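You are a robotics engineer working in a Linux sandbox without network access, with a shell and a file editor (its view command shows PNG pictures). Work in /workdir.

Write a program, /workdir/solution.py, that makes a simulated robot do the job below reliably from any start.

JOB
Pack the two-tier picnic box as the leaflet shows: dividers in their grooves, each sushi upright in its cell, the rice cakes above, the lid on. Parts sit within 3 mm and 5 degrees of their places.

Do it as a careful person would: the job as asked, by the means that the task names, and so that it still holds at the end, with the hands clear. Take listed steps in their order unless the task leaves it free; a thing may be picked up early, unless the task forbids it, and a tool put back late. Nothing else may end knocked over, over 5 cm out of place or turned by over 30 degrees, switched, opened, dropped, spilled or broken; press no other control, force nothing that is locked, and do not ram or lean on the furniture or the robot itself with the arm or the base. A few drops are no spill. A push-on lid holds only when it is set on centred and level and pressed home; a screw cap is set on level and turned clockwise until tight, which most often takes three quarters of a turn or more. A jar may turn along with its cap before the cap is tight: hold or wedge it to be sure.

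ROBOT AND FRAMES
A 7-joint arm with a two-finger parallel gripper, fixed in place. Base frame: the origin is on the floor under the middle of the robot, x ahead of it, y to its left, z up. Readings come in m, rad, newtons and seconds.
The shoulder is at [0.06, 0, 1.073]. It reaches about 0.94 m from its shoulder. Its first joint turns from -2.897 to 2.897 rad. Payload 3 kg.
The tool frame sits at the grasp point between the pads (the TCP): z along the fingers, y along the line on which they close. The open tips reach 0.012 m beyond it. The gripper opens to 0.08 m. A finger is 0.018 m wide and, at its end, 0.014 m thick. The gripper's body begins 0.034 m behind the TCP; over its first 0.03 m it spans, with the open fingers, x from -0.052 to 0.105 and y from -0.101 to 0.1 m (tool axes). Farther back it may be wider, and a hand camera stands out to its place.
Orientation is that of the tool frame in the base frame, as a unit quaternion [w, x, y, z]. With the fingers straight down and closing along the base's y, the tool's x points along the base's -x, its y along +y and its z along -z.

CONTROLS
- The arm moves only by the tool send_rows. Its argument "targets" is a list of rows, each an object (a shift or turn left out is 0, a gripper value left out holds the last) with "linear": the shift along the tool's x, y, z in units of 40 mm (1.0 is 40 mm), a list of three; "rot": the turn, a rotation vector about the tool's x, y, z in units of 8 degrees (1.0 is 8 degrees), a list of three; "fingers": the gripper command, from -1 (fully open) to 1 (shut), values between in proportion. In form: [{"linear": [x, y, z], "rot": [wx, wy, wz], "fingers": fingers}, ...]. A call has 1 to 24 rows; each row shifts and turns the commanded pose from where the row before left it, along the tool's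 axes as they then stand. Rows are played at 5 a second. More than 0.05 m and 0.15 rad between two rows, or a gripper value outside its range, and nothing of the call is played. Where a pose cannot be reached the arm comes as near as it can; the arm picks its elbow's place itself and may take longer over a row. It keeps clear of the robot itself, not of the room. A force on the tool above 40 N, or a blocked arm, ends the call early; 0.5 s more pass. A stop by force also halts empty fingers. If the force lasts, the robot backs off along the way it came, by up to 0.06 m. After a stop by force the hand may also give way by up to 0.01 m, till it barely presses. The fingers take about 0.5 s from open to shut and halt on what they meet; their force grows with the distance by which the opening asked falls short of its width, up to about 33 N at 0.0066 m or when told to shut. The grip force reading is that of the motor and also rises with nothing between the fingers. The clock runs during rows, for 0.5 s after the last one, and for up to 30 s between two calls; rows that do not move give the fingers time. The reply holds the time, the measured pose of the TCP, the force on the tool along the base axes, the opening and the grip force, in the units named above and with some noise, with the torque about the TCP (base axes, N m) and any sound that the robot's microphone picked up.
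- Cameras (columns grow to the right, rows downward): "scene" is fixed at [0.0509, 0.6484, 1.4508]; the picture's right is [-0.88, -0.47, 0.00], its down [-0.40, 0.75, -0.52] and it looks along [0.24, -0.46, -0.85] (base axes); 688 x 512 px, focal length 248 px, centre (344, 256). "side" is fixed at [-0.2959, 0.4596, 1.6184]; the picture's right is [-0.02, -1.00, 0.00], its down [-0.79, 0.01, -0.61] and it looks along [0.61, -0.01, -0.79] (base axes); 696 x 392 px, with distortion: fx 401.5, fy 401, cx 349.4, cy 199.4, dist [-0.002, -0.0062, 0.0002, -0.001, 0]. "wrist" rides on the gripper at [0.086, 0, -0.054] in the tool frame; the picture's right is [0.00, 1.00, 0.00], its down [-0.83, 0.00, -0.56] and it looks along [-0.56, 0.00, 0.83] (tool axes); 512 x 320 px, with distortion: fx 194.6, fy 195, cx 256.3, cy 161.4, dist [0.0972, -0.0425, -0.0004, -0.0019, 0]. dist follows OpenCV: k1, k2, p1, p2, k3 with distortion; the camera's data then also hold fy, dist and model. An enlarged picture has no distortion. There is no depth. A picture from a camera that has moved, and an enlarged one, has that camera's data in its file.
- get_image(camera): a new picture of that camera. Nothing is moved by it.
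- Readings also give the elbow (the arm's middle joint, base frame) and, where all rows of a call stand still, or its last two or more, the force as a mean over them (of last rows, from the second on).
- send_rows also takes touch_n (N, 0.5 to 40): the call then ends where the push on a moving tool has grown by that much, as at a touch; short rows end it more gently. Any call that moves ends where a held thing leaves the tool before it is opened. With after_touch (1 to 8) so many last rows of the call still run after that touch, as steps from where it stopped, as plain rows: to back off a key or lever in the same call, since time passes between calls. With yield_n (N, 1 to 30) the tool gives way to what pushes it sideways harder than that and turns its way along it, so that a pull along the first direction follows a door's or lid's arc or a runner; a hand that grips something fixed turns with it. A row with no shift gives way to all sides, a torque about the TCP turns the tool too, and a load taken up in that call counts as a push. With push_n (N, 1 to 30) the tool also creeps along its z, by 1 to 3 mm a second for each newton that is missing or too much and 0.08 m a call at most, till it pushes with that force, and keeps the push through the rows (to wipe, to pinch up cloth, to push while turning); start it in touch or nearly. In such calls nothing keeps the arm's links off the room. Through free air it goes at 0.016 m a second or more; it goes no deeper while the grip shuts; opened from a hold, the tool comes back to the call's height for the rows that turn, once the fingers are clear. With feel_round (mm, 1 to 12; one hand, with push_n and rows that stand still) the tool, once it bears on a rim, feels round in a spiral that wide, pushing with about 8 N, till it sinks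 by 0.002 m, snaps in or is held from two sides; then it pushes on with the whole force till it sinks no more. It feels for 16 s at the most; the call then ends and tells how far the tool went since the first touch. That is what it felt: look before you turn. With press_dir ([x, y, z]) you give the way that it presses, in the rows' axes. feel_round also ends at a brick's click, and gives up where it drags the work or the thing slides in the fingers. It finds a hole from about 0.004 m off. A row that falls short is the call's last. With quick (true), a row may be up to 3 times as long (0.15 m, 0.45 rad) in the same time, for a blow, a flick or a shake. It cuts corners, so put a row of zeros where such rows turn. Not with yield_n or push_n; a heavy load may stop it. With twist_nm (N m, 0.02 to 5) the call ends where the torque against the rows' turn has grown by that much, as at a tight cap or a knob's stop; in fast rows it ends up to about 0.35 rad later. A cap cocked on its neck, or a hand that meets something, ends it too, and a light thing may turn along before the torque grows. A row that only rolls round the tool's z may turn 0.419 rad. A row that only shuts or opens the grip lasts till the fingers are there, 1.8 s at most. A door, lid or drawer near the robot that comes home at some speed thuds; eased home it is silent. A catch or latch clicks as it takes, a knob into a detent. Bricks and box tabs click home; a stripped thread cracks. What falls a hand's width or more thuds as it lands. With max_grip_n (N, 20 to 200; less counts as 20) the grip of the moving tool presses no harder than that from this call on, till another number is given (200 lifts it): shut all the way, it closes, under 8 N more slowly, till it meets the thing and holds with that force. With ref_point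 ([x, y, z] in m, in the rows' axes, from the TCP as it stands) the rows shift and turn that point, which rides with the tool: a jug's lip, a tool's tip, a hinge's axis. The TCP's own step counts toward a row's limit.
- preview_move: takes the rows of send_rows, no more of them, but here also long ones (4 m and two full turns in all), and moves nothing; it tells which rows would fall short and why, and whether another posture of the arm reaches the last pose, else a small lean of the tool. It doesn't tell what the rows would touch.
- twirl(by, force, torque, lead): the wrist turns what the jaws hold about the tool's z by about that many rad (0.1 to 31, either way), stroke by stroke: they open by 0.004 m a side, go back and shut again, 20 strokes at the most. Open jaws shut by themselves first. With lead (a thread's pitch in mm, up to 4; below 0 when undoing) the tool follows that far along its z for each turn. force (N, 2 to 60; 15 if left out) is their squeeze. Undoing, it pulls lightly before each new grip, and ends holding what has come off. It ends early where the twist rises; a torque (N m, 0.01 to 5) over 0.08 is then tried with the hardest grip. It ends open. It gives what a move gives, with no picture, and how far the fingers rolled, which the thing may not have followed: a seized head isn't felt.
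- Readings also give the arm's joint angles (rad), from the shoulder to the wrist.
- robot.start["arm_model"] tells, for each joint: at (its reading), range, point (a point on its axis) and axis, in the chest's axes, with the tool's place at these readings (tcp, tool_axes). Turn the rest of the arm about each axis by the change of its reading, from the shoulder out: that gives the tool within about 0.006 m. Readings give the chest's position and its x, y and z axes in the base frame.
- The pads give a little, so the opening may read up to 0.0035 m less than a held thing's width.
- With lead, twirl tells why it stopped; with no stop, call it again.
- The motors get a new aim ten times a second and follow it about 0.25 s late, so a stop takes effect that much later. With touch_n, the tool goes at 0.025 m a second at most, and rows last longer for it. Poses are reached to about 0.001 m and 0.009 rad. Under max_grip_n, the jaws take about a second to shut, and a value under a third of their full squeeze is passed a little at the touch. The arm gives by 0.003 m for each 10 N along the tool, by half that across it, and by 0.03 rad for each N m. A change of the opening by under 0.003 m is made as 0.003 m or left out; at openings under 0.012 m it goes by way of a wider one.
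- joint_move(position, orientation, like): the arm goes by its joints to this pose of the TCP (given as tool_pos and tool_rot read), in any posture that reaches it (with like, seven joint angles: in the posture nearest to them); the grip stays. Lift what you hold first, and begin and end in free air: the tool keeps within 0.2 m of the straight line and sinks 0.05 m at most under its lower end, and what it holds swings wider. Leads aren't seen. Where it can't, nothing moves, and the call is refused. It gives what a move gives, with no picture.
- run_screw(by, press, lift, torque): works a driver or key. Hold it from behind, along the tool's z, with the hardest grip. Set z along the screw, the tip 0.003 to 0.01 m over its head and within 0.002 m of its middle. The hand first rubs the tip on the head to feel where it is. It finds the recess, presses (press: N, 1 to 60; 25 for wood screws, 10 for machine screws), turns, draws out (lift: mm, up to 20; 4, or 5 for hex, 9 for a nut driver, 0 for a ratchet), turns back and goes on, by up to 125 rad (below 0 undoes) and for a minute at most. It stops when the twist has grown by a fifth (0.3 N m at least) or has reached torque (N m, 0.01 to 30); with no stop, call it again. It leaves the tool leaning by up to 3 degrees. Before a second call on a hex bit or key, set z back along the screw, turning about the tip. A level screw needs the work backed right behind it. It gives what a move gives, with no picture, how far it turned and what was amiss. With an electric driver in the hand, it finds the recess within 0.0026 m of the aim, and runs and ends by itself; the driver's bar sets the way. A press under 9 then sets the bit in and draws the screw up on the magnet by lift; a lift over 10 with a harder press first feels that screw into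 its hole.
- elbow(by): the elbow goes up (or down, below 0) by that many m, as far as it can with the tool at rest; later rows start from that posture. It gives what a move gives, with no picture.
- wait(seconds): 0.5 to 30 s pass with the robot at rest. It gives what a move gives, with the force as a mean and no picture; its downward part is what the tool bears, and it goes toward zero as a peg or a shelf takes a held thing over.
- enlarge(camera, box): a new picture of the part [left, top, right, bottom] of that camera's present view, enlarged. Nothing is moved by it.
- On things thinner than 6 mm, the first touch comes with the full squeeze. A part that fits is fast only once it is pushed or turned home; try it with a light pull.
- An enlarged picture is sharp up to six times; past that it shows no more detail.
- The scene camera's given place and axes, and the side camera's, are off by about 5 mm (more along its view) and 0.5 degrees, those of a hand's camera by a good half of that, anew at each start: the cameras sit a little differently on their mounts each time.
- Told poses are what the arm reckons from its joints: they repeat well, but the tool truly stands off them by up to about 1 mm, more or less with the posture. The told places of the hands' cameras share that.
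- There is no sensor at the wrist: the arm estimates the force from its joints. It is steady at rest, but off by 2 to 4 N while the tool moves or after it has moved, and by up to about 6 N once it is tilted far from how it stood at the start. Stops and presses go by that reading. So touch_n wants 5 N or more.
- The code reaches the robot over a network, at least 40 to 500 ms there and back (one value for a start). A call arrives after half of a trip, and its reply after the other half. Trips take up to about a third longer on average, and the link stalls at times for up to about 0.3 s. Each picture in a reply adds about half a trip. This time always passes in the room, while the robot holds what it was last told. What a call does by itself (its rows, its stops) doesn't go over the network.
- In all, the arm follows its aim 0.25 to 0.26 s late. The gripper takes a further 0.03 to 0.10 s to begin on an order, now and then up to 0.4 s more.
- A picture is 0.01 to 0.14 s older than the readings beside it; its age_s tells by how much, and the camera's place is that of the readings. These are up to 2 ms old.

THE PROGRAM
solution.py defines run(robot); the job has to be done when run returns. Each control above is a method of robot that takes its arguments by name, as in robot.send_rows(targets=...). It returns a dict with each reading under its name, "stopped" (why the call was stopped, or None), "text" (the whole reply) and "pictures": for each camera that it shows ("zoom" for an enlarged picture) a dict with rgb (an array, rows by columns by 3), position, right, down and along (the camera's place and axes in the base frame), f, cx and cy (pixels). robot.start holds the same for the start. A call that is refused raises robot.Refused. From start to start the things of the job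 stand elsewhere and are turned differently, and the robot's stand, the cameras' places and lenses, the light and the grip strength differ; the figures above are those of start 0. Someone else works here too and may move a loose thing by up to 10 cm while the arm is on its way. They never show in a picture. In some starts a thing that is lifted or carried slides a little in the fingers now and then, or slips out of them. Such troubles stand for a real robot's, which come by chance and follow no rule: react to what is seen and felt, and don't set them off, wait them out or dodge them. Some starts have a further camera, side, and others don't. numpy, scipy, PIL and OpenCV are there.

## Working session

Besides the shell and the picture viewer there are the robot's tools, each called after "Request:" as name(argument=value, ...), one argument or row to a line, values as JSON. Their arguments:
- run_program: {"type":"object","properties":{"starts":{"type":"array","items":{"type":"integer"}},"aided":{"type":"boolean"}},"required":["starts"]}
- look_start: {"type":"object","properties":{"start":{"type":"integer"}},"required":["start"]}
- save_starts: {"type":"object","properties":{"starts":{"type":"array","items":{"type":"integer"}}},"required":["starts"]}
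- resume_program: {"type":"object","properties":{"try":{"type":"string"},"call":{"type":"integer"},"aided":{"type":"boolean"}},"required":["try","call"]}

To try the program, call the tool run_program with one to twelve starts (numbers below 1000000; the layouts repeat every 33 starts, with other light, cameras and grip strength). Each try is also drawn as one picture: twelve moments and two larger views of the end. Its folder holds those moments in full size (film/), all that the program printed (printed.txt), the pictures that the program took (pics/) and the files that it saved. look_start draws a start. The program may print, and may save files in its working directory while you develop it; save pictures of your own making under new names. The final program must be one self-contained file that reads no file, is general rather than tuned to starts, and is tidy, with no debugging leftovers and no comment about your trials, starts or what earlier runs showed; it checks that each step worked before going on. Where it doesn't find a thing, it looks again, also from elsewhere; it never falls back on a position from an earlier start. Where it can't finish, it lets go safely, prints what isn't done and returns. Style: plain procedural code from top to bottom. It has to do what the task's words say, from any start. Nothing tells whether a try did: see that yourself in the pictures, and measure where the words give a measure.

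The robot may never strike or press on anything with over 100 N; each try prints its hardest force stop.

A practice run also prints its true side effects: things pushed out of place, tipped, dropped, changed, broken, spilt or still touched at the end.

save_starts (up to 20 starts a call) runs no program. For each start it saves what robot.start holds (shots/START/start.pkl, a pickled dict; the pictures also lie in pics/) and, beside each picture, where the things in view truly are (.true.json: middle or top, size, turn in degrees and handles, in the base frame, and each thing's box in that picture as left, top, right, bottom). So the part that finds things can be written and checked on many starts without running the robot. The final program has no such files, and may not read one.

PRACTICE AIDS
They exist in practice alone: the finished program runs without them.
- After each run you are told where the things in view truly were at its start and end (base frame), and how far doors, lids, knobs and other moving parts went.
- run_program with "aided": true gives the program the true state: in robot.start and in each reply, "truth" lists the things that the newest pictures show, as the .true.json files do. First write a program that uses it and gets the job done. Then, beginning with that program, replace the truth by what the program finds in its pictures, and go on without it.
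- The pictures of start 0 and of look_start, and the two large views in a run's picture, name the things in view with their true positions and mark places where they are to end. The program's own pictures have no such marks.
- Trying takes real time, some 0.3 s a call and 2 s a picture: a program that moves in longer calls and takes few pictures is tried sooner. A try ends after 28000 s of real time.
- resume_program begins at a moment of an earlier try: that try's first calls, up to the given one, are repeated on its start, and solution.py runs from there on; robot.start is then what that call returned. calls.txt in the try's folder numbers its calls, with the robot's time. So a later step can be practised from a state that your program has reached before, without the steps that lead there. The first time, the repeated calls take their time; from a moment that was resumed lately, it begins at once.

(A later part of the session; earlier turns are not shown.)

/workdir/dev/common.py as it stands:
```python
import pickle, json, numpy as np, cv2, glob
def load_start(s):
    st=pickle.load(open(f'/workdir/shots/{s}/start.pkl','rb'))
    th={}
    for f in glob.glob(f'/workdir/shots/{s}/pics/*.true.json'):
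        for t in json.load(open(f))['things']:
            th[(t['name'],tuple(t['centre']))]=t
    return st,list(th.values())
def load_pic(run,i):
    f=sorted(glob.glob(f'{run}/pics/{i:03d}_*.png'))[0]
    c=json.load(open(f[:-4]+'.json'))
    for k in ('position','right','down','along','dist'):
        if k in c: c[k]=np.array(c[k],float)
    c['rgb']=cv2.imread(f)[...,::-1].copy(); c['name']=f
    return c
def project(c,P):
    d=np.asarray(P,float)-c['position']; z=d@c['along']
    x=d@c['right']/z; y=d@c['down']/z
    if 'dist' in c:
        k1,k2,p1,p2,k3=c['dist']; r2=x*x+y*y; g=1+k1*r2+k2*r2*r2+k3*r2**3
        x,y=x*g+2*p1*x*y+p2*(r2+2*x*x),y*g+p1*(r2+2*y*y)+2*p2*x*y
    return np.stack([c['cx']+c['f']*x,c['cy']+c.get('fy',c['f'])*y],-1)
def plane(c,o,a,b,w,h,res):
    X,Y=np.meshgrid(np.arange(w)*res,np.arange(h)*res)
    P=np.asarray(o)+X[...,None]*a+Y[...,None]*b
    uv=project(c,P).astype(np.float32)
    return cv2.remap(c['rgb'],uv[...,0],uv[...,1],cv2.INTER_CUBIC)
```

```bash
cd /workdir && cat dev/p5.py dev/p6.py
```

```text
# ---------------------------------------------------------------- what stands where, and the room between

@dataclass(eq=False)
class Thing:
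    kind: str
    place: np.ndarray
    host: object = None     # the tier in or on which it has been set
    home: object = None     # where it last stood on the table or the rack
    astray: bool = False    # it has fallen, or is not where it was
    checked: bool = False   # it has been seen to sit right in the box


def ring_points(half, height, spacing):
    return np.vstack([points for points, _, _ in rectangle(half, height, None, spacing)])


def sheet_points(half, height, spacing):
    x, y = np.meshgrid(*(np.linspace(-size, size, round(2 * size / spacing) + 1) for size in half))
    return np.c_[x.ravel(), y.ravel(), np.full(x.size, height)]


def surface_points(kind):
    """Points on those parts of a thing that the hand could run into."""
    if kind in FOOD:
        return BODIES[FOOD[kind][2]]
    if kind in DIVIDER_LENGTH:
        return np.vstack([ring_points([DIVIDER_LENGTH[kind] / 2, DIVIDER_THICKNESS / 2], height, spacing)
                          for height, spacing in ((DIVIDER_HEIGHT, 1.5 * MM), (12 * MM, 4 * MM), (0, 20 * MM))])
    if kind == 'lid':
        return np.vstack([sheet_points(TIER_HALF, LID_TOP, 7 * MM), sheet_points(HANDLE_HALF, HANDLE_TOP, 3 * MM),
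                          ring_points(TIER_HALF, LID_TOP, 2 * MM), ring_points(TIER_HALF, 0, 20 * MM)])
    ribs = [(0, TIER_INNER_HALF[1] - 3 * MM)] if kind == 'upper' else [
        (SHORT_GROOVE, TIER_INNER_HALF[1] - 3 * MM), (TIER_INNER_HALF[0] - 3 * MM, LONG_GROOVE)]
    return np.vstack([ring_points(TIER_INNER_HALF, TIER_HEIGHT, MM), ring_points(TIER_HALF, TIER_HEIGHT, 2 * MM),
                      ring_points(TIER_INNER_HALF, 32 * MM, 4 * MM), sheet_points(TIER_INNER_HALF, TIER_FLOOR, 12 * MM)]
                     + [ring_points(TIER_HALF, height * MM, 5 * MM) for height in (0, 17, 34)]
                     + [sheet_points([4 * MM, 4 * MM], RIB_TOP, 4 * MM) + [x * a, y * b, 0]
                        for (x, y), a, b in product(ribs, (1, -1), (1, -1))])


SURFACES = {kind: surface_points(kind) for kind in [*FOOD, *DIVIDER_LENGTH, 'lid', 'lower', 'upper']}


def things(*kinds):
    return [thing for thing in now.things if thing.kind in kinds]


def loose(*kinds):
    return [thing for thing in things(*kinds) if thing.host is None and thing is not now.held]


def base(thing):
    return thing if thing.host is None else base(thing.host)


def stack(thing):
    """A thing and all that moves with it."""
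    return [other for other in now.things if base(other) is base(thing)]


def relocate(thing, place):
    change = place @ np.linalg.inv(thing.place)
    for other in stack(thing):
        other.place = change @ other.place


def extent(kind, margin=0.0):
    return np.array([SURFACES[kind].min(0) - margin, SURFACES[kind].max(0) + margin])


def centre(thing):
    return apply(thing.place, extent(thing.kind).mean(0))


def tilt(place):
    return angle_between(place[:3, 2], UP)


def carried():
    """The pose of the held thing."""
    return now.tool @ inverse(now.grip)


def obstacles(*but):
    return np.vstack([now.leaflet, now.rails] + [apply(thing.place, SURFACES[thing.kind]) for thing in now.things
                                                 if thing not in but and base(thing) is not now.held])


def around(points, centre, close=0.07, far=0.26):
    """All the points close to a place, and some of those farther off."""
    distance = np.linalg.norm(points[:, :2] - centre[:2], axis=1)
    return np.vstack([points[distance < close], points[(distance >= close) & (distance < far)][::3]])


def box_distance(boxes, points):
    """The least distance of some points from some boxes; below zero where a point lies inside one."""
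    gaps = [np.maximum(boxes[:, :1, axis] - along, along - boxes[:, 1:, axis]) for axis, along in enumerate(points.T.copy())]
    deepest = np.maximum(np.maximum(gaps[0], gaps[1]), gaps[2]).min(initial=1)
    return float(deepest if deepest <= 0 else np.sqrt(sum(np.maximum(gap, 0) ** 2 for gap in gaps).min(initial=1)))


def lowest(tool, boxes):
    """The height of the lowest corner of some of the hand's boxes."""
    slope = tool[2, :3] * [1, -np.sign(tool[2, 1]), 1]
    return tool[2, 3] + np.minimum(boxes[:, 0] * slope, boxes[:, 1] * slope).sum(1).min()


def clearance(tool, opening, points, floor=None, load=None):
    """The least distance of the hand, the wrist and a load from the points and from a level floor."""
    floor = now.table if floor is None else floor
    boxes, local, wrist = hand_boxes(opening), apply(inverse(tool), points), wrist_state(tool)[2]
    local[:, 1] = np.abs(local[:, 1])
    room = min(box_distance(boxes, local[local[:, 2] < 0.04]), lowest(tool, boxes) - floor,
               min(np.linalg.norm(points - wrist, axis=1).min(initial=1), wrist[2] - floor) - WRIST_RADIUS)
    if load is not None:
        place, box = tool @ inverse(now.grip), extent(load.kind)
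        room = min(room, box_distance(box[None], apply(inverse(place), points)),
                   apply(place, corners(*box))[:, 2].min() - floor)
    return room


def strain(tools, spare=5 * MM):
    """How awkward tool poses are for the arm; infinite beyond its reach."""
    distance, twist, _ = wrist_state(tools)
    lean = np.arccos(np.clip(-tools[..., 2, 2], -1, 1))
    end_stop = np.minimum(twist - TWIST_MIN, TWIST_MAX - twist)
    cost = ((lean / (30 * DEG)) ** 2 + np.maximum(0, 1 - (WRIST_FAR - distance) / 0.03) ** 2
            + np.maximum(0, 1 - end_stop / (20 * DEG)) + 0.08 * np.abs(twist - wrist_state(now.tool)[1]))
    possible = (distance > WRIST_NEAR) & (distance < WRIST_FAR - spare) & (end_stop > spare * 10) & (lean < 56 * DEG)
    return np.where(possible, cost, np.inf)


def best_tool(tools, extra, opening, points, ample, least, bound=np.inf, spare=5 * MM):
    """The easiest of these tool poses that leaves room for the hand, as (cost, index)."""
    costs, best = strain(tools, spare) + extra, (bound, None)
    for index in np.argsort(costs):
        if costs[index] >= best[0]:
            break
        room = clearance(tools[index], opening, points)
        cost = costs[index] + 3 * max(0, (ample - room) / (ample - least)) ** 2
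        if room >= least and cost < best[0]:
            best = cost, index
    return best if best[1] is not None else (np.inf, None)


# ---------------------------------------------------------------- travelling and looking

def lifted(tool, height, pull=0.0):
    """The pose at another height, drawn toward the robot by pull."""
    toward = unit((now.shoulder - tool[:3, 3]) * [1, 1, 0])
    return within_reach(pose(tool[:3, 3] + (height - tool[2, 3]) * UP + pull * toward, tool[:3, :3]))


def route(goal, opening):
    """Stations of the lowest way up, across and down that keeps clear of everything."""
    points, start = obstacles(), now.tool

    def free(a, b, margin, floor=None):
        return all(clearance(tool, opening, around(points, tool[:3, 3], far=0.32), floor, now.held) > margin
                   for tool in map(within_reach, line(a, b, 0.015)))

    ends = [min(clearance(tool, opening, points, None, now.held), 8 * MM) - 1.5 * MM for tool in (start, goal)]
    far = length((goal - start)[:2, 3]) > 0.03
    for rise, pull in product((0, 0.015, 0.03, 0.05, 0.08, 0.12, 0.17, 0.24), (0, 0.1)):
        height = max(start[2, 3], goal[2, 3]) + rise
        over = [lifted(start, height), lifted(start, height, pull), lifted(goal, height, pull), lifted(goal, height)]
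        if (all(free(a, b, 12 * MM, now.table + 0.045 * far) for a, b in zip(over, over[1:]))
                and free(start, over[0], ends[0]) and free(over[3], goal, ends[1])):
            return [start, *over, goal]
    raise Trouble('there is no free way for the hand')


def unwind():
    """High over the table, bring the arm back to its plain posture with the elbow up."""
    heading = bearing(now.tool[:3, 3] - now.shoulder)
    high = pose([*(now.shoulder + 0.45 * spin(heading)[:, 0])[:2], now.table + 0.42], hand(heading))
    follow(line(now.tool, lifted(now.tool, high[2, 3])) + line(lifted(now.tool, high[2, 3]), high))
    keep(now.robot.joint_move(position=high[:3, 3].tolist(), like=[heading, -0.3, 0, 2.2, 0, 1.0, 0],
                              orientation=np.roll(Rotation.from_matrix(high[:3, :3]).as_quat(), 1).tolist()))


def travel(goal, opening=None):
    """Go to a pose in free air. A stop on the way is a reason to check what is held."""
    for _ in range(4):
        if abs(now.joints[2]) > 0.8:
            keep(now.robot.elbow(by=0.2))
        if abs(now.joints[2]) > 1.4:
            unwind()
        stations = route(goal, max(now.opening, opening or 0))
        step = 0.028 if now.held is not None else 0.045
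        path = [within_reach(tool) for a, b in zip(stations, stations[1:])
                if np.abs(a - b).max() > MM for tool in line(a, b, step)]
        stopped = follow(path + [within_reach(goal)], opening)
        distance, angle = miss(within_reach(goal))
        if stopped and now.held is not None:
            check_grip()
        if not stopped and distance < 6 * MM and angle < 3 * DEG:
            return
    raise Trouble('the arm does not get to its pose')


def viewpoint(point, distance, slant=32 * DEG, headings=None, earlier=(), but=()):
    """A tool pose from which the camera sees a point well, and from another side than the earlier pictures."""
    options, points = [], around(obstacles(*but), point, far=0.4)
    headings = np.arange(0, 360, 15) * DEG if headings is None else headings
    for heading, farther in product(headings, (1, 1.3, 1.7)):
        way = np.sin(slant) * spin(heading)[:, 0] - np.cos(slant) * UP
        tool = within_reach(pose(point - farther * distance * way - hand(heading) @ now.mount[:3, 3], hand(heading)))
        eye = tool @ now.mount
        sight = unit(point - eye[:3, 3])
        stray = angle_between(sight, way)
        alike = sum(max(0, 1 - angle_between(sight, point - camera(other)[:3, 3]) / (65 * DEG)) for other in earlier)
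        if stray < 24 * DEG:
            cost = strain(lifted(tool, tool[2, 3], 0.03), 0) + 2 * stray + farther + 4 * alike
            options.append((cost, tool, sight))
    best, whole = (np.inf, None), around(obstacles(), point, far=0.4)
    for cost, tool, sight in sorted(options, key=lambda option: option[0]):
        if cost < best[0] and clearance(tool, FULL_OPENING, whole, None, now.held) > 15 * MM:
            ahead = (point - points) @ sight
            aside = np.linalg.norm(np.cross(points - point, sight), axis=1)[ahead > 8 * MM]
            cost += 3 * max(0, 1 - aside.min(initial=1) / (18 * MM))
            best = min(best, (cost, tool), key=lambda option: option[0])
    if best[1] is None:
        raise Trouble('the camera cannot get a view')
    return best[1]


def hull(kind, margin):
    """Points whose convex outline takes in a thing of this kind."""
    if kind in FOOD:
        return FOOD_MIDDLE + (SURFACES[kind] - FOOD_MIDDLE) * (1 + margin / (15 * MM))
    return corners(*extent(kind, margin))


def look(thing=None, margin=10 * MM):
    """A picture past what is held; with a thing, enlarged to where it is thought to be."""
    picture = take(None if thing is None else apply(thing.place, hull(thing.kind, margin)))
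    if now.held is not None:
        cover(picture, apply(carried(), hull(now.held.kind, 3 * MM)), picture.open_view, 0)
    return picture


# ---------------------------------------------------------------- finding things

STOCK = {'lower': 1, 'upper': 1, 'lid': 1, 'tuna': 2, 'salmon': 2, 'egg': 2, 'cucumber': 2, 'plum': 1,
         'pink': 2, 'green': 2}
TIERS, BOX = ('lower', 'upper'), ('lower', 'upper', 'lid')
FLAT = np.array([20 * MM, 20 * MM, 0, 0, 0, 10 * DEG])
FREE = np.array([20 * MM] * 3 + [10 * DEG] * 3)
COARSE, FINE = np.array([20, 12, 6, 3, 1.5]) * MM, np.array([6, 3, 1.5, 1]) * MM
OVERVIEW_HEIGHT = 0.31


def model(kind):
    if kind in FOOD:
        return food_model(kind)
    if kind in DIVIDER_LENGTH:
        return divider_model(kind)
    return lid_edges if kind == 'lid' else tier_edges


def facing(place, way):
    """Of the two poses that a half turn makes alike, the one whose y axis points more this way."""
    return place if place[:3, 1] @ way >= 0 else place @ pose([0, 0, 0], spin(np.pi))


def over_box(point):
    """Whether a point lies within the outline of a tier or the lid."""
    return any(np.all(np.abs(apply(inverse(part.place), point)[:2]) < TIER_HALF) for part in things(*BOX))


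def notice_box(picture):
    """Note the tiers and the lid in a wide picture: new ones, and those that have been moved."""
    for kinds, places in ((TIERS, spot_tiers(picture)), (('lid',), spot_lids(picture, now.table))):
        for place in places:
            known = [thing for thing in things(*kinds) if thing is not now.held]
            nearest = min(known, key=lambda thing: length((thing.place - place)[:3, 3]), default=None)
            distance = np.inf if nearest is None else length((nearest.place - place)[:3, 3])
            if distance > 0.13 and len(things(*kinds)) < len(kinds):
                now.things.append(Thing(kinds[-1], place, home=place))
            elif distance > 15 * MM and nearest is not None:
                place[2, 3] = nearest.place[2, 3]
                place, share = fit([picture], model(nearest.kind), place, FLAT, COARSE)
                if share > 0.7:
                    relocate(nearest, facing(place, nearest.place[:3, 1]))


def notice_food(picture):
    """Note the food in a wide picture: new pieces, and those that have been moved."""
    eye, shown = camera(picture)[:3, 3], []
    for kind, middle, _ in spot_food(picture):
        sight = unit(middle - eye)
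        same = [thing for thing in things(kind) if length(np.cross(centre(thing) + 0.01 * UP - eye, sight)) < 24 * MM]
        if not same and not over_box(middle):
            same = [Thing(kind, pose([*middle[:2], now.table], np.eye(3)))]
            now.things += same
        for thing in set(same) & set(loose(kind)) if length(middle - eye) < 0.25 else ():
            thing.place = pose(thing.place[:3, 3] + (middle - centre(thing)) * [1, 1, 0], thing.place[:3, :3])
        shown += same
    for kind in FOOD:
        missed = [thing for thing in loose(kind) if thing not in shown and in_view(picture, [centre(thing)])[0]]
        missed.sort(key=lambda thing: length(centre(thing) - eye))
        for thing in missed[:max(0, len(things(kind)) - STOCK[kind])]:
            now.things.remove(thing)


def notice(picture):
    notice_box(picture)
    notice_food(picture)


def overviews():
    """Tool poses high over the table, on arcs round the robot."""
    for radius, way in ((0.53, 1), (0.36, -1), (0.66, 1)):
        for offset in np.array([-56, -28, 0, 28, 56]) * way * DEG:
            heading = now.table_bearing + offset
            position = now.shoulder + radius * spin(heading)[:, 0]
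            yield within_reach(pose([*position[:2], now.table + OVERVIEW_HEIGHT], hand(heading)))


def look_round(found):
    """Look over the table till found() holds."""
    for tool in overviews():
        if found():
            return
        travel(tool, None if now.held else FULL_OPENING)
        now.views.append(look())
        notice(now.views[-1])


def across(divider, spread=(0,)):
    """Headings from which a divider is seen from its long sides."""
    return bearing(divider.place[:3, 0]) + np.add.outer([90, -90], spread).ravel() * DEG


def views_of(thing, distance, count=2, slant=32 * DEG, headings=None, margin=14 * MM):
    """Enlarged pictures of a thing from different sides."""
    pictures = []
    for _ in range(count):
        travel(viewpoint(centre(thing), distance, slant, headings, pictures, stack(thing)), FULL_OPENING)
        pictures.append(look(thing, margin))
    return pictures


def begin(robot):
    """Find where the table is, from the tiers in the first pictures."""
    now.robot = robot
    keep(robot.start)
    now.shoulder = np.array(robot.start['chest position']) + robot.start['arm_model']['point'][0]
    now.correction, now.things = np.eye(4), []
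    now.leaflet = now.rails = np.zeros((0, 3))
    raws = robot.start['pictures']
    now.gains = balance([raws['wrist']])
    now.lens = develop(raws['wrist'], now.gains, True)
    now.mount = inverse(now.tool) @ now.lens.told
    tiers = [place for name, raw in raws.items() for place in spot_tiers(develop(raw, balance([raw]), name == 'wrist'))]
    for heading in np.array([0, 30, 60, 90, 60, 30, 0, -30, -60, -90]) * DEG:
        if not tiers:
            position = now.shoulder + 0.45 * spin(heading)[:, 0]
            follow(line(now.tool, pose([*position[:2], robot.start['tool_pos'][2]], hand(heading))))
            tiers = spot_tiers(take())
    if not tiers:
        raise Trouble('no tier is to be seen')
    middle = np.median([place[:3, 3] for place in tiers], 0)
    now.table, now.table_bearing = middle[2], bearing(middle - now.shoulder)


def calibrate(tier):
    """Fit the camera's seat on the hand to views of a tier and of the finger pads."""
    pads = take(apply(now.tool, corners(*np.array([[-12, -56, -9], [12, 56, 14]]) * MM)))
    pads.open_view[:] = 1
    pictures = views_of(tier, 0.25, 4)
    place, share = fit(pictures, tier_edges, tier.place, LEVEL, np.r_[COARSE, MM], [pads])
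    if share < 0.6:
        now.correction = np.eye(4)
        raise Trouble('the views of a tier do not agree')
    tier.place = place
    return pictures


def survey():
    """Find everything on the table, and tell the tiers apart."""
    now.things, now.views, now.rack = [], [], None
    travel(list(overviews())[2], FULL_OPENING)
    now.gains = balance([now.robot.get_image(camera='wrist')['pictures']['wrist']])
    look_round(lambda: len(now.views) >= 5 and len(things(*TIERS)) == 2 and spot_leaflet(now.views) is not None)
    if len(things(*TIERS)) < 2:
        raise Trouble('a tier is missing')
    leaflet = spot_leaflet(now.views)
    now.leaflet = now.leaflet if leaflet is None else leaflet
    near, far = sorted(things(*TIERS), key=lambda tier: length(centre(tier) - now.shoulder))
    pictures = {near: calibrate(near), far: views_of(far, 0.25)}
    far.place, share = fit(pictures[far], tier_edges, far.place, LEVEL, COARSE)
    if share < 0.6:
        raise Trouble('the views of a tier do not agree')
    lower = max(pictures, key=lambda tier: np.mean([grooves(picture, tier.place) for picture in pictures[tier]]))
    lower.kind, lower.place = 'lower', facing(lower.place, centre(lower) - now.shoulder)
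    now.table, now.things = min(near.place[2, 3], far.place[2, 3]), [near, far]
    for picture in now.views:
        notice(picture)
    look_round(lambda: all(len(things(kind)) >= count for kind, count in STOCK.items()))
    find_dividers()
    now.outline = np.array([centre(thing) for thing in now.things])


def find_dividers():
    """Look at the rack for its dividers."""
    if now.rack is None:
        racks = [rack for rack in map(spot_rack, now.views) if rack]
        if not racks:
            raise Trouble('the rack is not to be seen')
        now.rack = max(racks, key=lambda rack: rack[0])[1]
    for _ in range(3):
        before, headings = now.rack, bearing(now.rack[:3, 1]) + np.array([0, np.pi])
        travel(viewpoint(before[:3, 3] + 20 * MM * UP, 0.26, 28 * DEG, headings, but=things(*DIVIDER_LENGTH)))
        now.rack = (spot_rack(look()) or (0, before))[1]
        if length((now.rack - before)[:3, 3]) < 20 * MM:
            break
    picture = take(apply(now.rack, slab([0.11, 0.1], 0, 25 * MM)))
    missed, offsets = loose(*DIVIDER_LENGTH), []
    for kind, place in spot_dividers(picture, now.rack):
        kind = 'plain' if kind == 'short' and notches(picture, place, kind) < 0.4 else kind
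        known = min((thing for thing in missed if thing.kind == kind), default=None,
                    key=lambda thing: length((thing.place - place)[:3, 3]))
        if not over_box(place[:3, 3]):
            offsets.append(apply(inverse(now.rack), place[:3, 3]))
            if known is None:
                now.things.append(Thing(kind, place, home=place))
            else:
                known.place = known.home = place
                missed.remove(known)
    for thing in missed:
        thing.astray = True
    if len(offsets) > 2:
        rail = sheet_points([9 * MM, np.ptp(offsets, 0)[1] / 2 + 16 * MM], 12 * MM, 4 * MM) + np.mean(offsets, 0)
        now.rails = apply(now.rack, np.vstack([rail + [side * 56 * MM, 0, 0] for side in (1, -1)]))


def search(picture, thing):
    """Look for a rigid thing all round its last place. Returns whether it is there."""
    others = [other for other in things(*TIERS) if other not in stack(thing)]
    rim, tries = ring_points(TIER_HALF, extent(thing.kind)[1, 2], 10 * MM), []
    for x, y, angle in product(*[np.arange(-105, 106, 35) * MM] * 2, np.array([0, -20, 20]) * DEG):
        place, share = fit([picture], model(thing.kind), nudged(thing.place, [x, y, 0, 0, 0, angle]), FLAT, COARSE[:4])
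        if share > 0.6 and all(length((other.place - place)[:2, 3]) > 0.1 for other in others):
            tries.append((share * in_view(picture, apply(place, rim)).mean(), place))
    merit, place = max(tries, key=lambda result: result[0], default=(0, None))
    if merit > 0.3:
        relocate(thing, facing(place, thing.place[:3, 1]))
    return merit > 0.3


def examine(thing):
    """Measure a thing where it is thought to stand. Returns the pictures."""
    kind = thing.kind
    if kind in FOOD:
        travel(viewpoint(centre(thing), 0.16, but=[thing]), FULL_OPENING)
        notice(look())
        pictures = thing in now.things and measure(thing)
        if pictures:
            return pictures
    else:
        pictures = views_of(thing, 0.2, 1, 18 * DEG, across(thing), 10 * MM) if kind in DIVIDER_LENGTH else views_of(thing, 0.25)
        place, share = fit(pictures, model(kind), thing.place, FLAT, FINE)
        if share > 0.45:
            relocate(thing, place)
            return pictures
    if kind in DIVIDER_LENGTH:
        find_dividers()
    elif kind in FOOD and len(things(kind)) > STOCK[kind] and thing in now.things:
        now.things.remove(thing)
    elif kind in FOOD or not search(look(), thing):
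        thing.astray = True
    raise Trouble(f'the {kind} piece is not where it was')


def rim_in_sight(tier, tool):
    """How many of a tier's four walls the camera would see well past the held thing."""
    view = SimpleNamespace(**{**vars(now.lens), 'told': tool @ now.mount, 'open_view': np.ones_like(now.lens.open_view)})
    mask_fingers(view, tool)
    if now.held is not None:
        cover(view, apply(tool @ inverse(now.grip), hull(now.held.kind, 5 * MM)), view.open_view, 0)
    return sum(min(in_view(view, apply(tier.place, points)).sum() / 14, 1) for points, _, _ in tier_edges(None))


def refit(tier, pictures):
    """Correct a tier's pose from close pictures. Returns whether the tier is about where it was."""
    place, share = fit(pictures, tier_edges, tier.place, [5 * MM, 5 * MM, 0.1 * MM, 0, 0, 3 * DEG], FINE)
    if share > 0.55:
        relocate(tier, place)
    return share > 0.55


def unmoved(tier):
    """Whether what the camera sees of a tier from here is about where it is thought to be."""
    place, share = fit([look()], tier_edges, tier.place, [5 * MM, 5 * MM, MM, 0, 0, 2 * DEG], FINE)
    return share > 0.55 and length((place - tier.place)[:3, 3]) < 4 * MM


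def track(tier, tool):
    """Measure a tier from this pose, or from one near it that shows more of its rim."""
    shifts = np.array(list(product(*[np.arange(-120, 121, 30) * MM] * 2, (0, 0.04, 0.08, 0.13, 0.18))))
    shifts = shifts[np.argsort(np.linalg.norm(shifts, axis=1))]
    for _ in range(3):
        points, best = around(obstacles(), tool[:3, 3], far=0.45), (np.inf, tool)
        for shift in shifts:
            if length(shift) - 4 * 0.2 > best[0]:
                break
            moved = within_reach(pose(tool[:3, 3] + shift, tool[:3, :3]))
            cost = length((moved - tool)[:3, 3]) - 0.2 * rim_in_sight(tier, moved)
            if cost < best[0] and clearance(moved, now.opening, points, None, now.held) > 5 * MM:
                best = cost, moved
        travel(best[1])
        if refit(tier, [look(tier)]):
            return
        old = tier.place
        if not search(look(), tier):
            look_round(lambda: tier.place is not old)
        tool = within_reach(tier.place @ inverse(old) @ tool)
    tier.astray = True
    raise Trouble(f'the {tier.kind} tier is not where it was')


def colour_share(colour, points):
    """How much of this colour the wide pictures show at points, where most of them agree."""
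    seen = [np.where(in_view(view, points), sample(likeness(view, colour), project(view, points)[0]), np.nan)
            for view in now.views]
    return float(np.ma.median(np.ma.masked_invalid(seen), axis=0).filled(0).mean())


def free_spot(near):
    """A place on the bare table, within easy reach and away from everything."""
    outline = cv2.convexHull(np.vstack([now.outline, *map(centre, now.things)])[:, :2].astype(np.float32))
    points, options = obstacles()[::3, :2], []
    for x, y in product(np.arange(-0.75, 0.75, 0.02), repeat=2):
        spot = np.array([*(now.shoulder[:2] + [x, y]), now.table])
        if 0.42 < np.hypot(x, y) < 0.72 and cv2.pointPolygonTest(outline, tuple(spot[:2]), True) > -0.02:
            disc = spot + np.vstack([circle(radius * MM, 0, count=12)[0] for radius in (12, 24, 36)])
            if colour_share('white', disc) > 0.93:
                room = min(np.linalg.norm(points - spot[:2], axis=1).min(), 0.11)
                options.append((length(spot - near) - 6 * room + abs(np.hypot(x, y) - 0.6), spot))
    if not options:
        raise Trouble('there is no free place on the table')
    return min(options, key=lambda option: option[0])[1]
```

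```bash
cd /workdir && cat dev/lastpics.py | head -30; python3 dev/lastpics.py 038_start4 3 0.9 129 134
```

```text
# lastpics.py RUN cols scale first last : raw program pictures by number
import sys,glob,cv2,numpy as np
run,cols,k,a,b=sys.argv[1],int(sys.argv[2]),float(sys.argv[3]),int(sys.argv[4]),int(sys.argv[5])
F=[f for f in sorted(glob.glob(f'/workdir/runs/{run}/pics/*.png'),key=lambda f:int(f.split('/')[-1].split('_')[0])) if '/000_' not in f]
ims=[]
for n in list(range(a,min(b,len(F))+1))+[int(x) for x in sys.argv[6:]]:
    im=cv2.resize(cv2.imread(F[n-1]),(int(512*k),int(320*k)),interpolation=cv2.INTER_AREA); cv2.putText(im,str(n),(3,14),0,0.45,(0,255,255),1); ims.append(im)
while len(ims)%cols: ims.append(ims[0]*0)
cv2.imwrite('/workdir/tmp/m.png',np.vstack([np.hstack(ims[i:i+cols]) for i in range(0,len(ims),cols)]))
```

View /workdir/tmp/m.png

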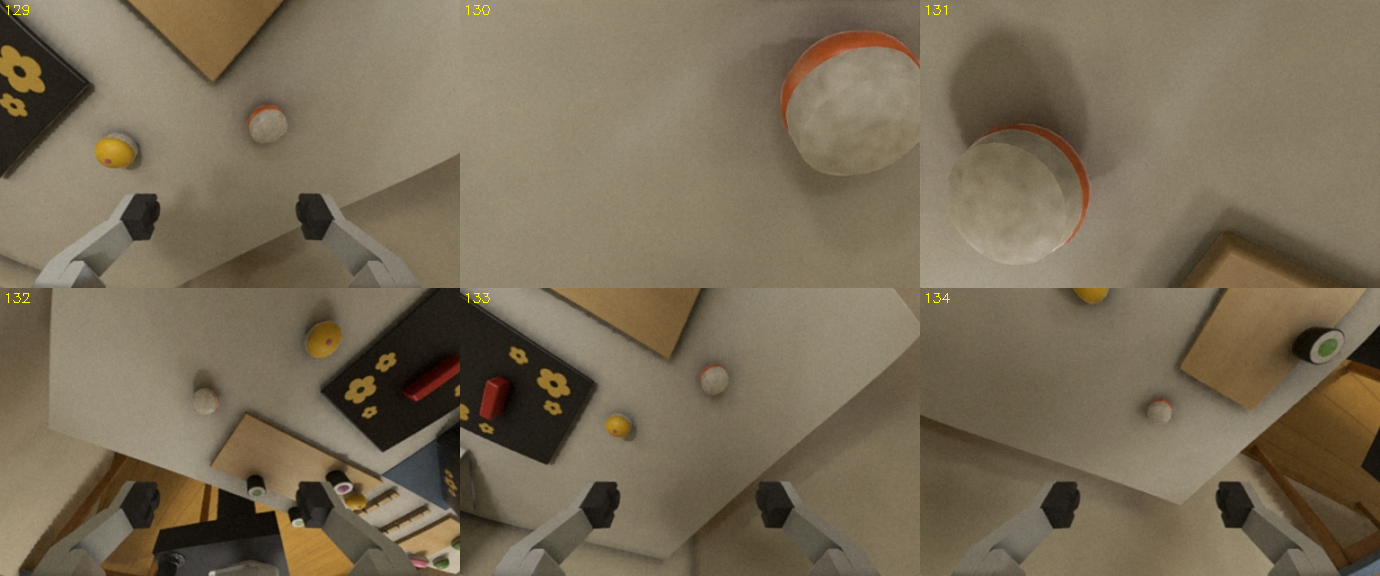

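```bash
cd /workdir && awk '/c99[0-9] p|c10[0-9][0-9] p/' runs/038_start9/log.txt | cut -c1-170 | grep -v "fit refit\|fit pick\|unmoved" | head -44; python3 dev/lastpics.py 038_start9 3 0.9 316 319 328 330
```

```text
[1456.2 c993 p310]    close_softly -> 41.4 1.4 (0.0s)
[1456.8 c994 p310]    STOP send_rows 5 {} stopped in row 1: the held thing left the tool; the commanded pose is now the measured one F [-1.2  0.6 -0.9]
[1456.8 c995 p311]    fit check_grip green share 0.94 d[-0.2  0.  -0.9] r[-0.   0.3 -0. ] 
[1456.8 c995 p311]   pick -> opening 41.4 squeeze 1.2 (0.1s)
[1461.5 c997 p311]     EXP INJECT green 10 17 [626.1 235.6 853.7] y172.1 t0.2
[1461.5 c998 p312]     fit check_grip green share 0.00 d[0. 0. 0.] r[0. 0. 0.] 
[1461.5 c998 p312]     drop_held green
[1461.5 c998 p312]      drop_held TROUBLE the green piece is not in the fingers
[1461.5 c998 p312]     travel TROUBLE the green piece is not in the fingers
[1461.5 c998 p312]    set_down TROUBLE the green piece is not in the fingers
[1461.5 c998 p312]   pack TROUBLE the green piece is not in the fingers
[1461.5 c998 p312]  advance TROUBLE the green piece is not in the fingers
[1479.9 c1006 p315]   locate -> green 0.36 [654.8 144.8 747.5] y-45.6 t30.0  (1.0s)
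[1488.7 c1010 p317]   fit_food -> green 0.78 [661.7 144.9 770.7] y122.4 t166.2  (0.5s)
[1488.7 c1010 p317]  seek -> green t166 table z14 (2.0s)
[1488.7 c1010 p317]  landed -> False (0.0s)
[1488.7 c1010 p317]  restage 
[1488.7 c1010 p317]   easiest_grip -> 0.7 hold 41.2 lean 128 at [-6.3  0.   5.1] world lean 38 at [662.1 137.6 767.2] (0.0s)
[1503.5 c1021 p317]    close_softly -> 41.4 0.3 (0.0s)
[1504.2 c1022 p317]    STOP send_rows 5 {} stopped in row 1: the held thing left the tool; the commanded pose is now the measured one F [-2.2 -1.2  0.5]
[1504.2 c1023 p318]    fit check_grip green share 0.85 d[ 1.2  0.  -3.8] r[-0.  -0.8 -0. ] 
[1504.2 c1023 p318]   pick -> opening 41.4 squeeze 0.8 (0.1s)
[1504.2 c1023 p318]   put_away 
[1512.5 c1026 p319]     fit check_grip green share 0.95 d[ 1.2  0.  -3.9] r[-0.  -0.8 -0. ] 
[1516.0 c1028 p319]     let_go green rel lower [197.7 -72.4  37.2] y102.5 t88.2 F[-2.2 -2.   0.8] open 41.4 sq 0.4
[1520.0 c1031 p319]  pack ==================== ('pink', 'upper', -45, 37, 8, 0)
[1524.6 c1034 p321]    fit inspect pink share 0.67 d[-0.2  0.2  0. ] r[ 0.  0. -0.] 
[1524.6 c1034 p321]   inspect -> [-1.9 -0.4  0. ] y45.2 t0.0 share 0.67 (0.1s)
[1524.6 c1034 p321]   drag [ 1.9 -1.3 -0. ] 3.6
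[1537.6 c1044 p323]    fit inspect pink share 0.68 d[-0.8  0.2  0. ] r[0. 0. 0.] 
[1537.6 c1044 p323]   inspect -> [-0.7 -0.4  0. ] y45.2 t0.0 share 0.68 (0.1s)
[1537.6 c1044 p323]  pack ==================== ('pink', 'upper', -45, -37, 8, 0)
[1539.7 c1047 p325]    fit inspect pink share 0.64 d[-0.4 -0.1  0. ] r[0. 0. 0.] 
[1539.7 c1047 p325]   inspect -> [-1.3 -1.4  0. ] y45.4 t0.0 share 0.64 (0.1s)
[1539.7 c1047 p325]   drag [ 2.2  0.1 -0. ] 3.6
[1552.8 c1057 p327]    fit inspect pink share 0.68 d[-0.   0.3  0. ] r[0. 0. 0.] 
[1552.8 c1057 p327]   inspect -> [-0.3  0.2  0. ] y45.4 t0.0 share 0.68 (0.1s)
[1552.8 c1057 p327]  pack ==================== ('green', 'upper', 45, 37, 8, 0)
[1562.8 c1063 p330]    fit_food -> green 0.29 [701.2 145.3 792. ] y-17.1 t151.9  (0.3s)
[1562.8 c1063 p330]    examine TROUBLE the green piece is not where it was
[1562.8 c1063 p330]   pack TROUBLE the green piece is not where it was
[1562.8 c1063 p330]  advance TROUBLE the green piece is not where it was
[1575.4 c1070 p333]   locate -> green 0.03 [715.4 -34.5 747.2] y72.5 t28.1  (0.9s)
[1592.2 c1077 p336]   locate -> green 0.04 [721.9 -38.  741.6] y-165.1 t10.0  (1.0s)
```

View /workdir/tmp/m.png

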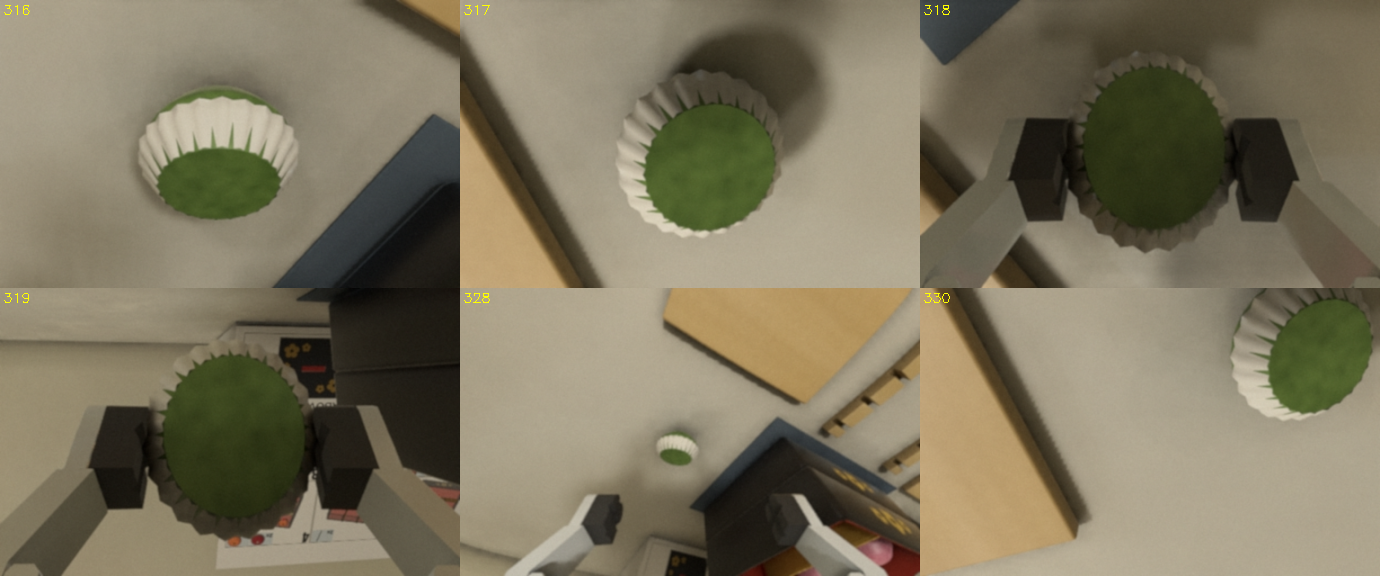

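```bash
cd /workdir && cat dev/off.py | head -60; cat tmp/t30.py | head -30; python3 dev/lastpics.py 038_start9 3 0.9 331 336
```

```text
# offline loader: from off import *
import glob as _g, pickle, sys, time
exec(compile(''.join(open(f).read() for f in sorted(_g.glob('/workdir/dev/p[0-9]*.py'))),'sol','exec'))
from common import load_start, load_pic
np.set_printoptions(precision=4,suppress=True,linewidth=170)
now.correction=np.eye(4)
def load_cap(run):
    d=pickle.load(open(f'/workdir/runs/{run}/cap.pkl','rb')); now.correction=np.eye(4)
    now.gains=balance([d['log'][0]['pic']]); P=[]
    for l in d['log']:
        now.tool=l['tool']; now.opening=l['opening']; p=develop(l['pic'],now.gains,True); p.tag=l['tag']; P.append(p)
    return P,d['start']['truth'],d
def show(p,k=1):
    im=np.clip(p.rgb[...,::-1]*150,0,255).astype(np.uint8); im[p.open_view==0]//=2
    return cv2.resize(im,None,fx=k,fy=k,interpolation=cv2.INTER_CUBIC)
def draw(im,p,model,place,k=1,col=(255,255,0)):
    for pts,_,c in model(apply(inverse(place),camera(p)[:3,3])):
        if len(pts):
            for u in project(p,apply(place,pts))[0]:
                if abs(u).max()<3000: cv2.circle(im,tuple(np.round(((u+.5)*k-.5)*16).astype(int)),12,col,-1,cv2.LINE_AA,4)
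    return im
def sheet(ims,cols,name='/workdir/tmp/m.png'):
    H=max(i.shape[0] for i in ims); W=max(i.shape[1] for i in ims); ims=[np.pad(i,((0,H-i.shape[0]),(0,W-i.shape[1]),(0,0))) for i in ims]
    while len(ims)%cols: ims.append(ims[0]*0)
    cv2.imwrite(name,np.vstack([np.hstack(ims[i:i+cols]) for i in range(0,len(ims),cols)]))
def ps(T): return f"{np.round(T[:3,3]*1000,1)} yaw {np.degrees(bearing(T[:3,0])):.1f} tilt {np.degrees(angle_between(T[:3,2],UP)):.1f}"

def calib(P,th):
    C=[p for p in P if p.tag=='cal']; F=[p for p in P if p.tag=='fing' and p.opening>.05]
    for p in F: p.open_view[:]=1
    T=pose(np.array(th[0]['centre'])-0.025*UP,spin(th[0]['yaw']*DEG)); now.table=0.74
    return fit(C,tier_edges,T,LEVEL,np.array([8,5,3,2,1,1])*MM,F)
RUNS=[r[14:] for r in sorted(_g.glob('/workdir/runs/008*'))]

def load_recs(run):
    d=pickle.load(open(f'/workdir/runs/{run}/recs.pkl','rb')); vars(now).update(d['now']); return d['recs']
def pics_of(r):
    now.correction=r['correction']; now.table=r['table']; now.gains=r['gains']; P=[]
    for q in r['pics']:
        now.tool=q['tool']; now.opening=q['opening']; p=develop(q['raw'],r['gains'],True); p.n=q['n']
        p.open_view=np.unpackbits(q['view'])[:p.open_view.size].reshape(p.open_view.shape); P.append(p)
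    return P
def caption(im,t): cv2.putText(im,t,(3,14),0,0.45,(0,255,255),1); return im
def err(r,place):
    k=r['kind']; c=apply(place,extent(k).mean(0)); T=[t for t in r['truth'] if k in t['name']]
    if not T: return None
    t=min(T,key=lambda t:length(c-t['centre'])); return (c-t['centre'])*1e3, t
import sys; sys.path.insert(0,'/workdir/dev')
from off import *
def drawskin(im,p,kind,place):
    pts,n,sh=skin(kind); pts=apply(place,pts+extent(kind).mean(0)); n=n@place[:3,:3].T
    for u,v,s in zip(project(p,pts)[0],np.sum(n*(camera(p)[:3,3]-pts),1),sh):
        if v>0 and abs(u).max()<2000: cv2.circle(im,tuple(np.round(u).astype(int)),0,(255,255,0) if s in('rice','black') else (255,0,0),-1)
ims=[]
for run in sys.argv[1:]:
    R=load_recs(run); out=''
    for r in R:
        if r['tag']!='drop': continue
        P=pics_of(r); th=Thing(r['kind'],r['start']); now.things=[Thing(k,p) for k,p,h in r['things']]+[th]
        place,m=locate(th,P,centre(th),0.2); e=err(r,place)
        out+=f"{P[0].n} {r['kind']} {m:.2f} t{tilt(place)/DEG:.0f} "+('' if e is None else f"{np.round(e[0]).astype(int)} {e[1]['tilt']}")+' | '
        th.place=place; row=[]
        for p in P[:1]:
            im=show(p); drawskin(im,p,th.kind,place); u=np.clip(project(p,centre(th))[0],0,p.size).astype(int); w=50 if th.kind in FOOD else 130
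            row.append(cv2.resize(np.pad(im,((w,w),(w,w),(0,0)))[u[1]:u[1]+2*w,u[0]:u[0]+2*w],(120,120)))
        ims.append(caption(np.hstack(row),f"{P[0].n} {r['kind'][:4]} {m:.2f}"))
    print(out)
sheet(ims,11)
```

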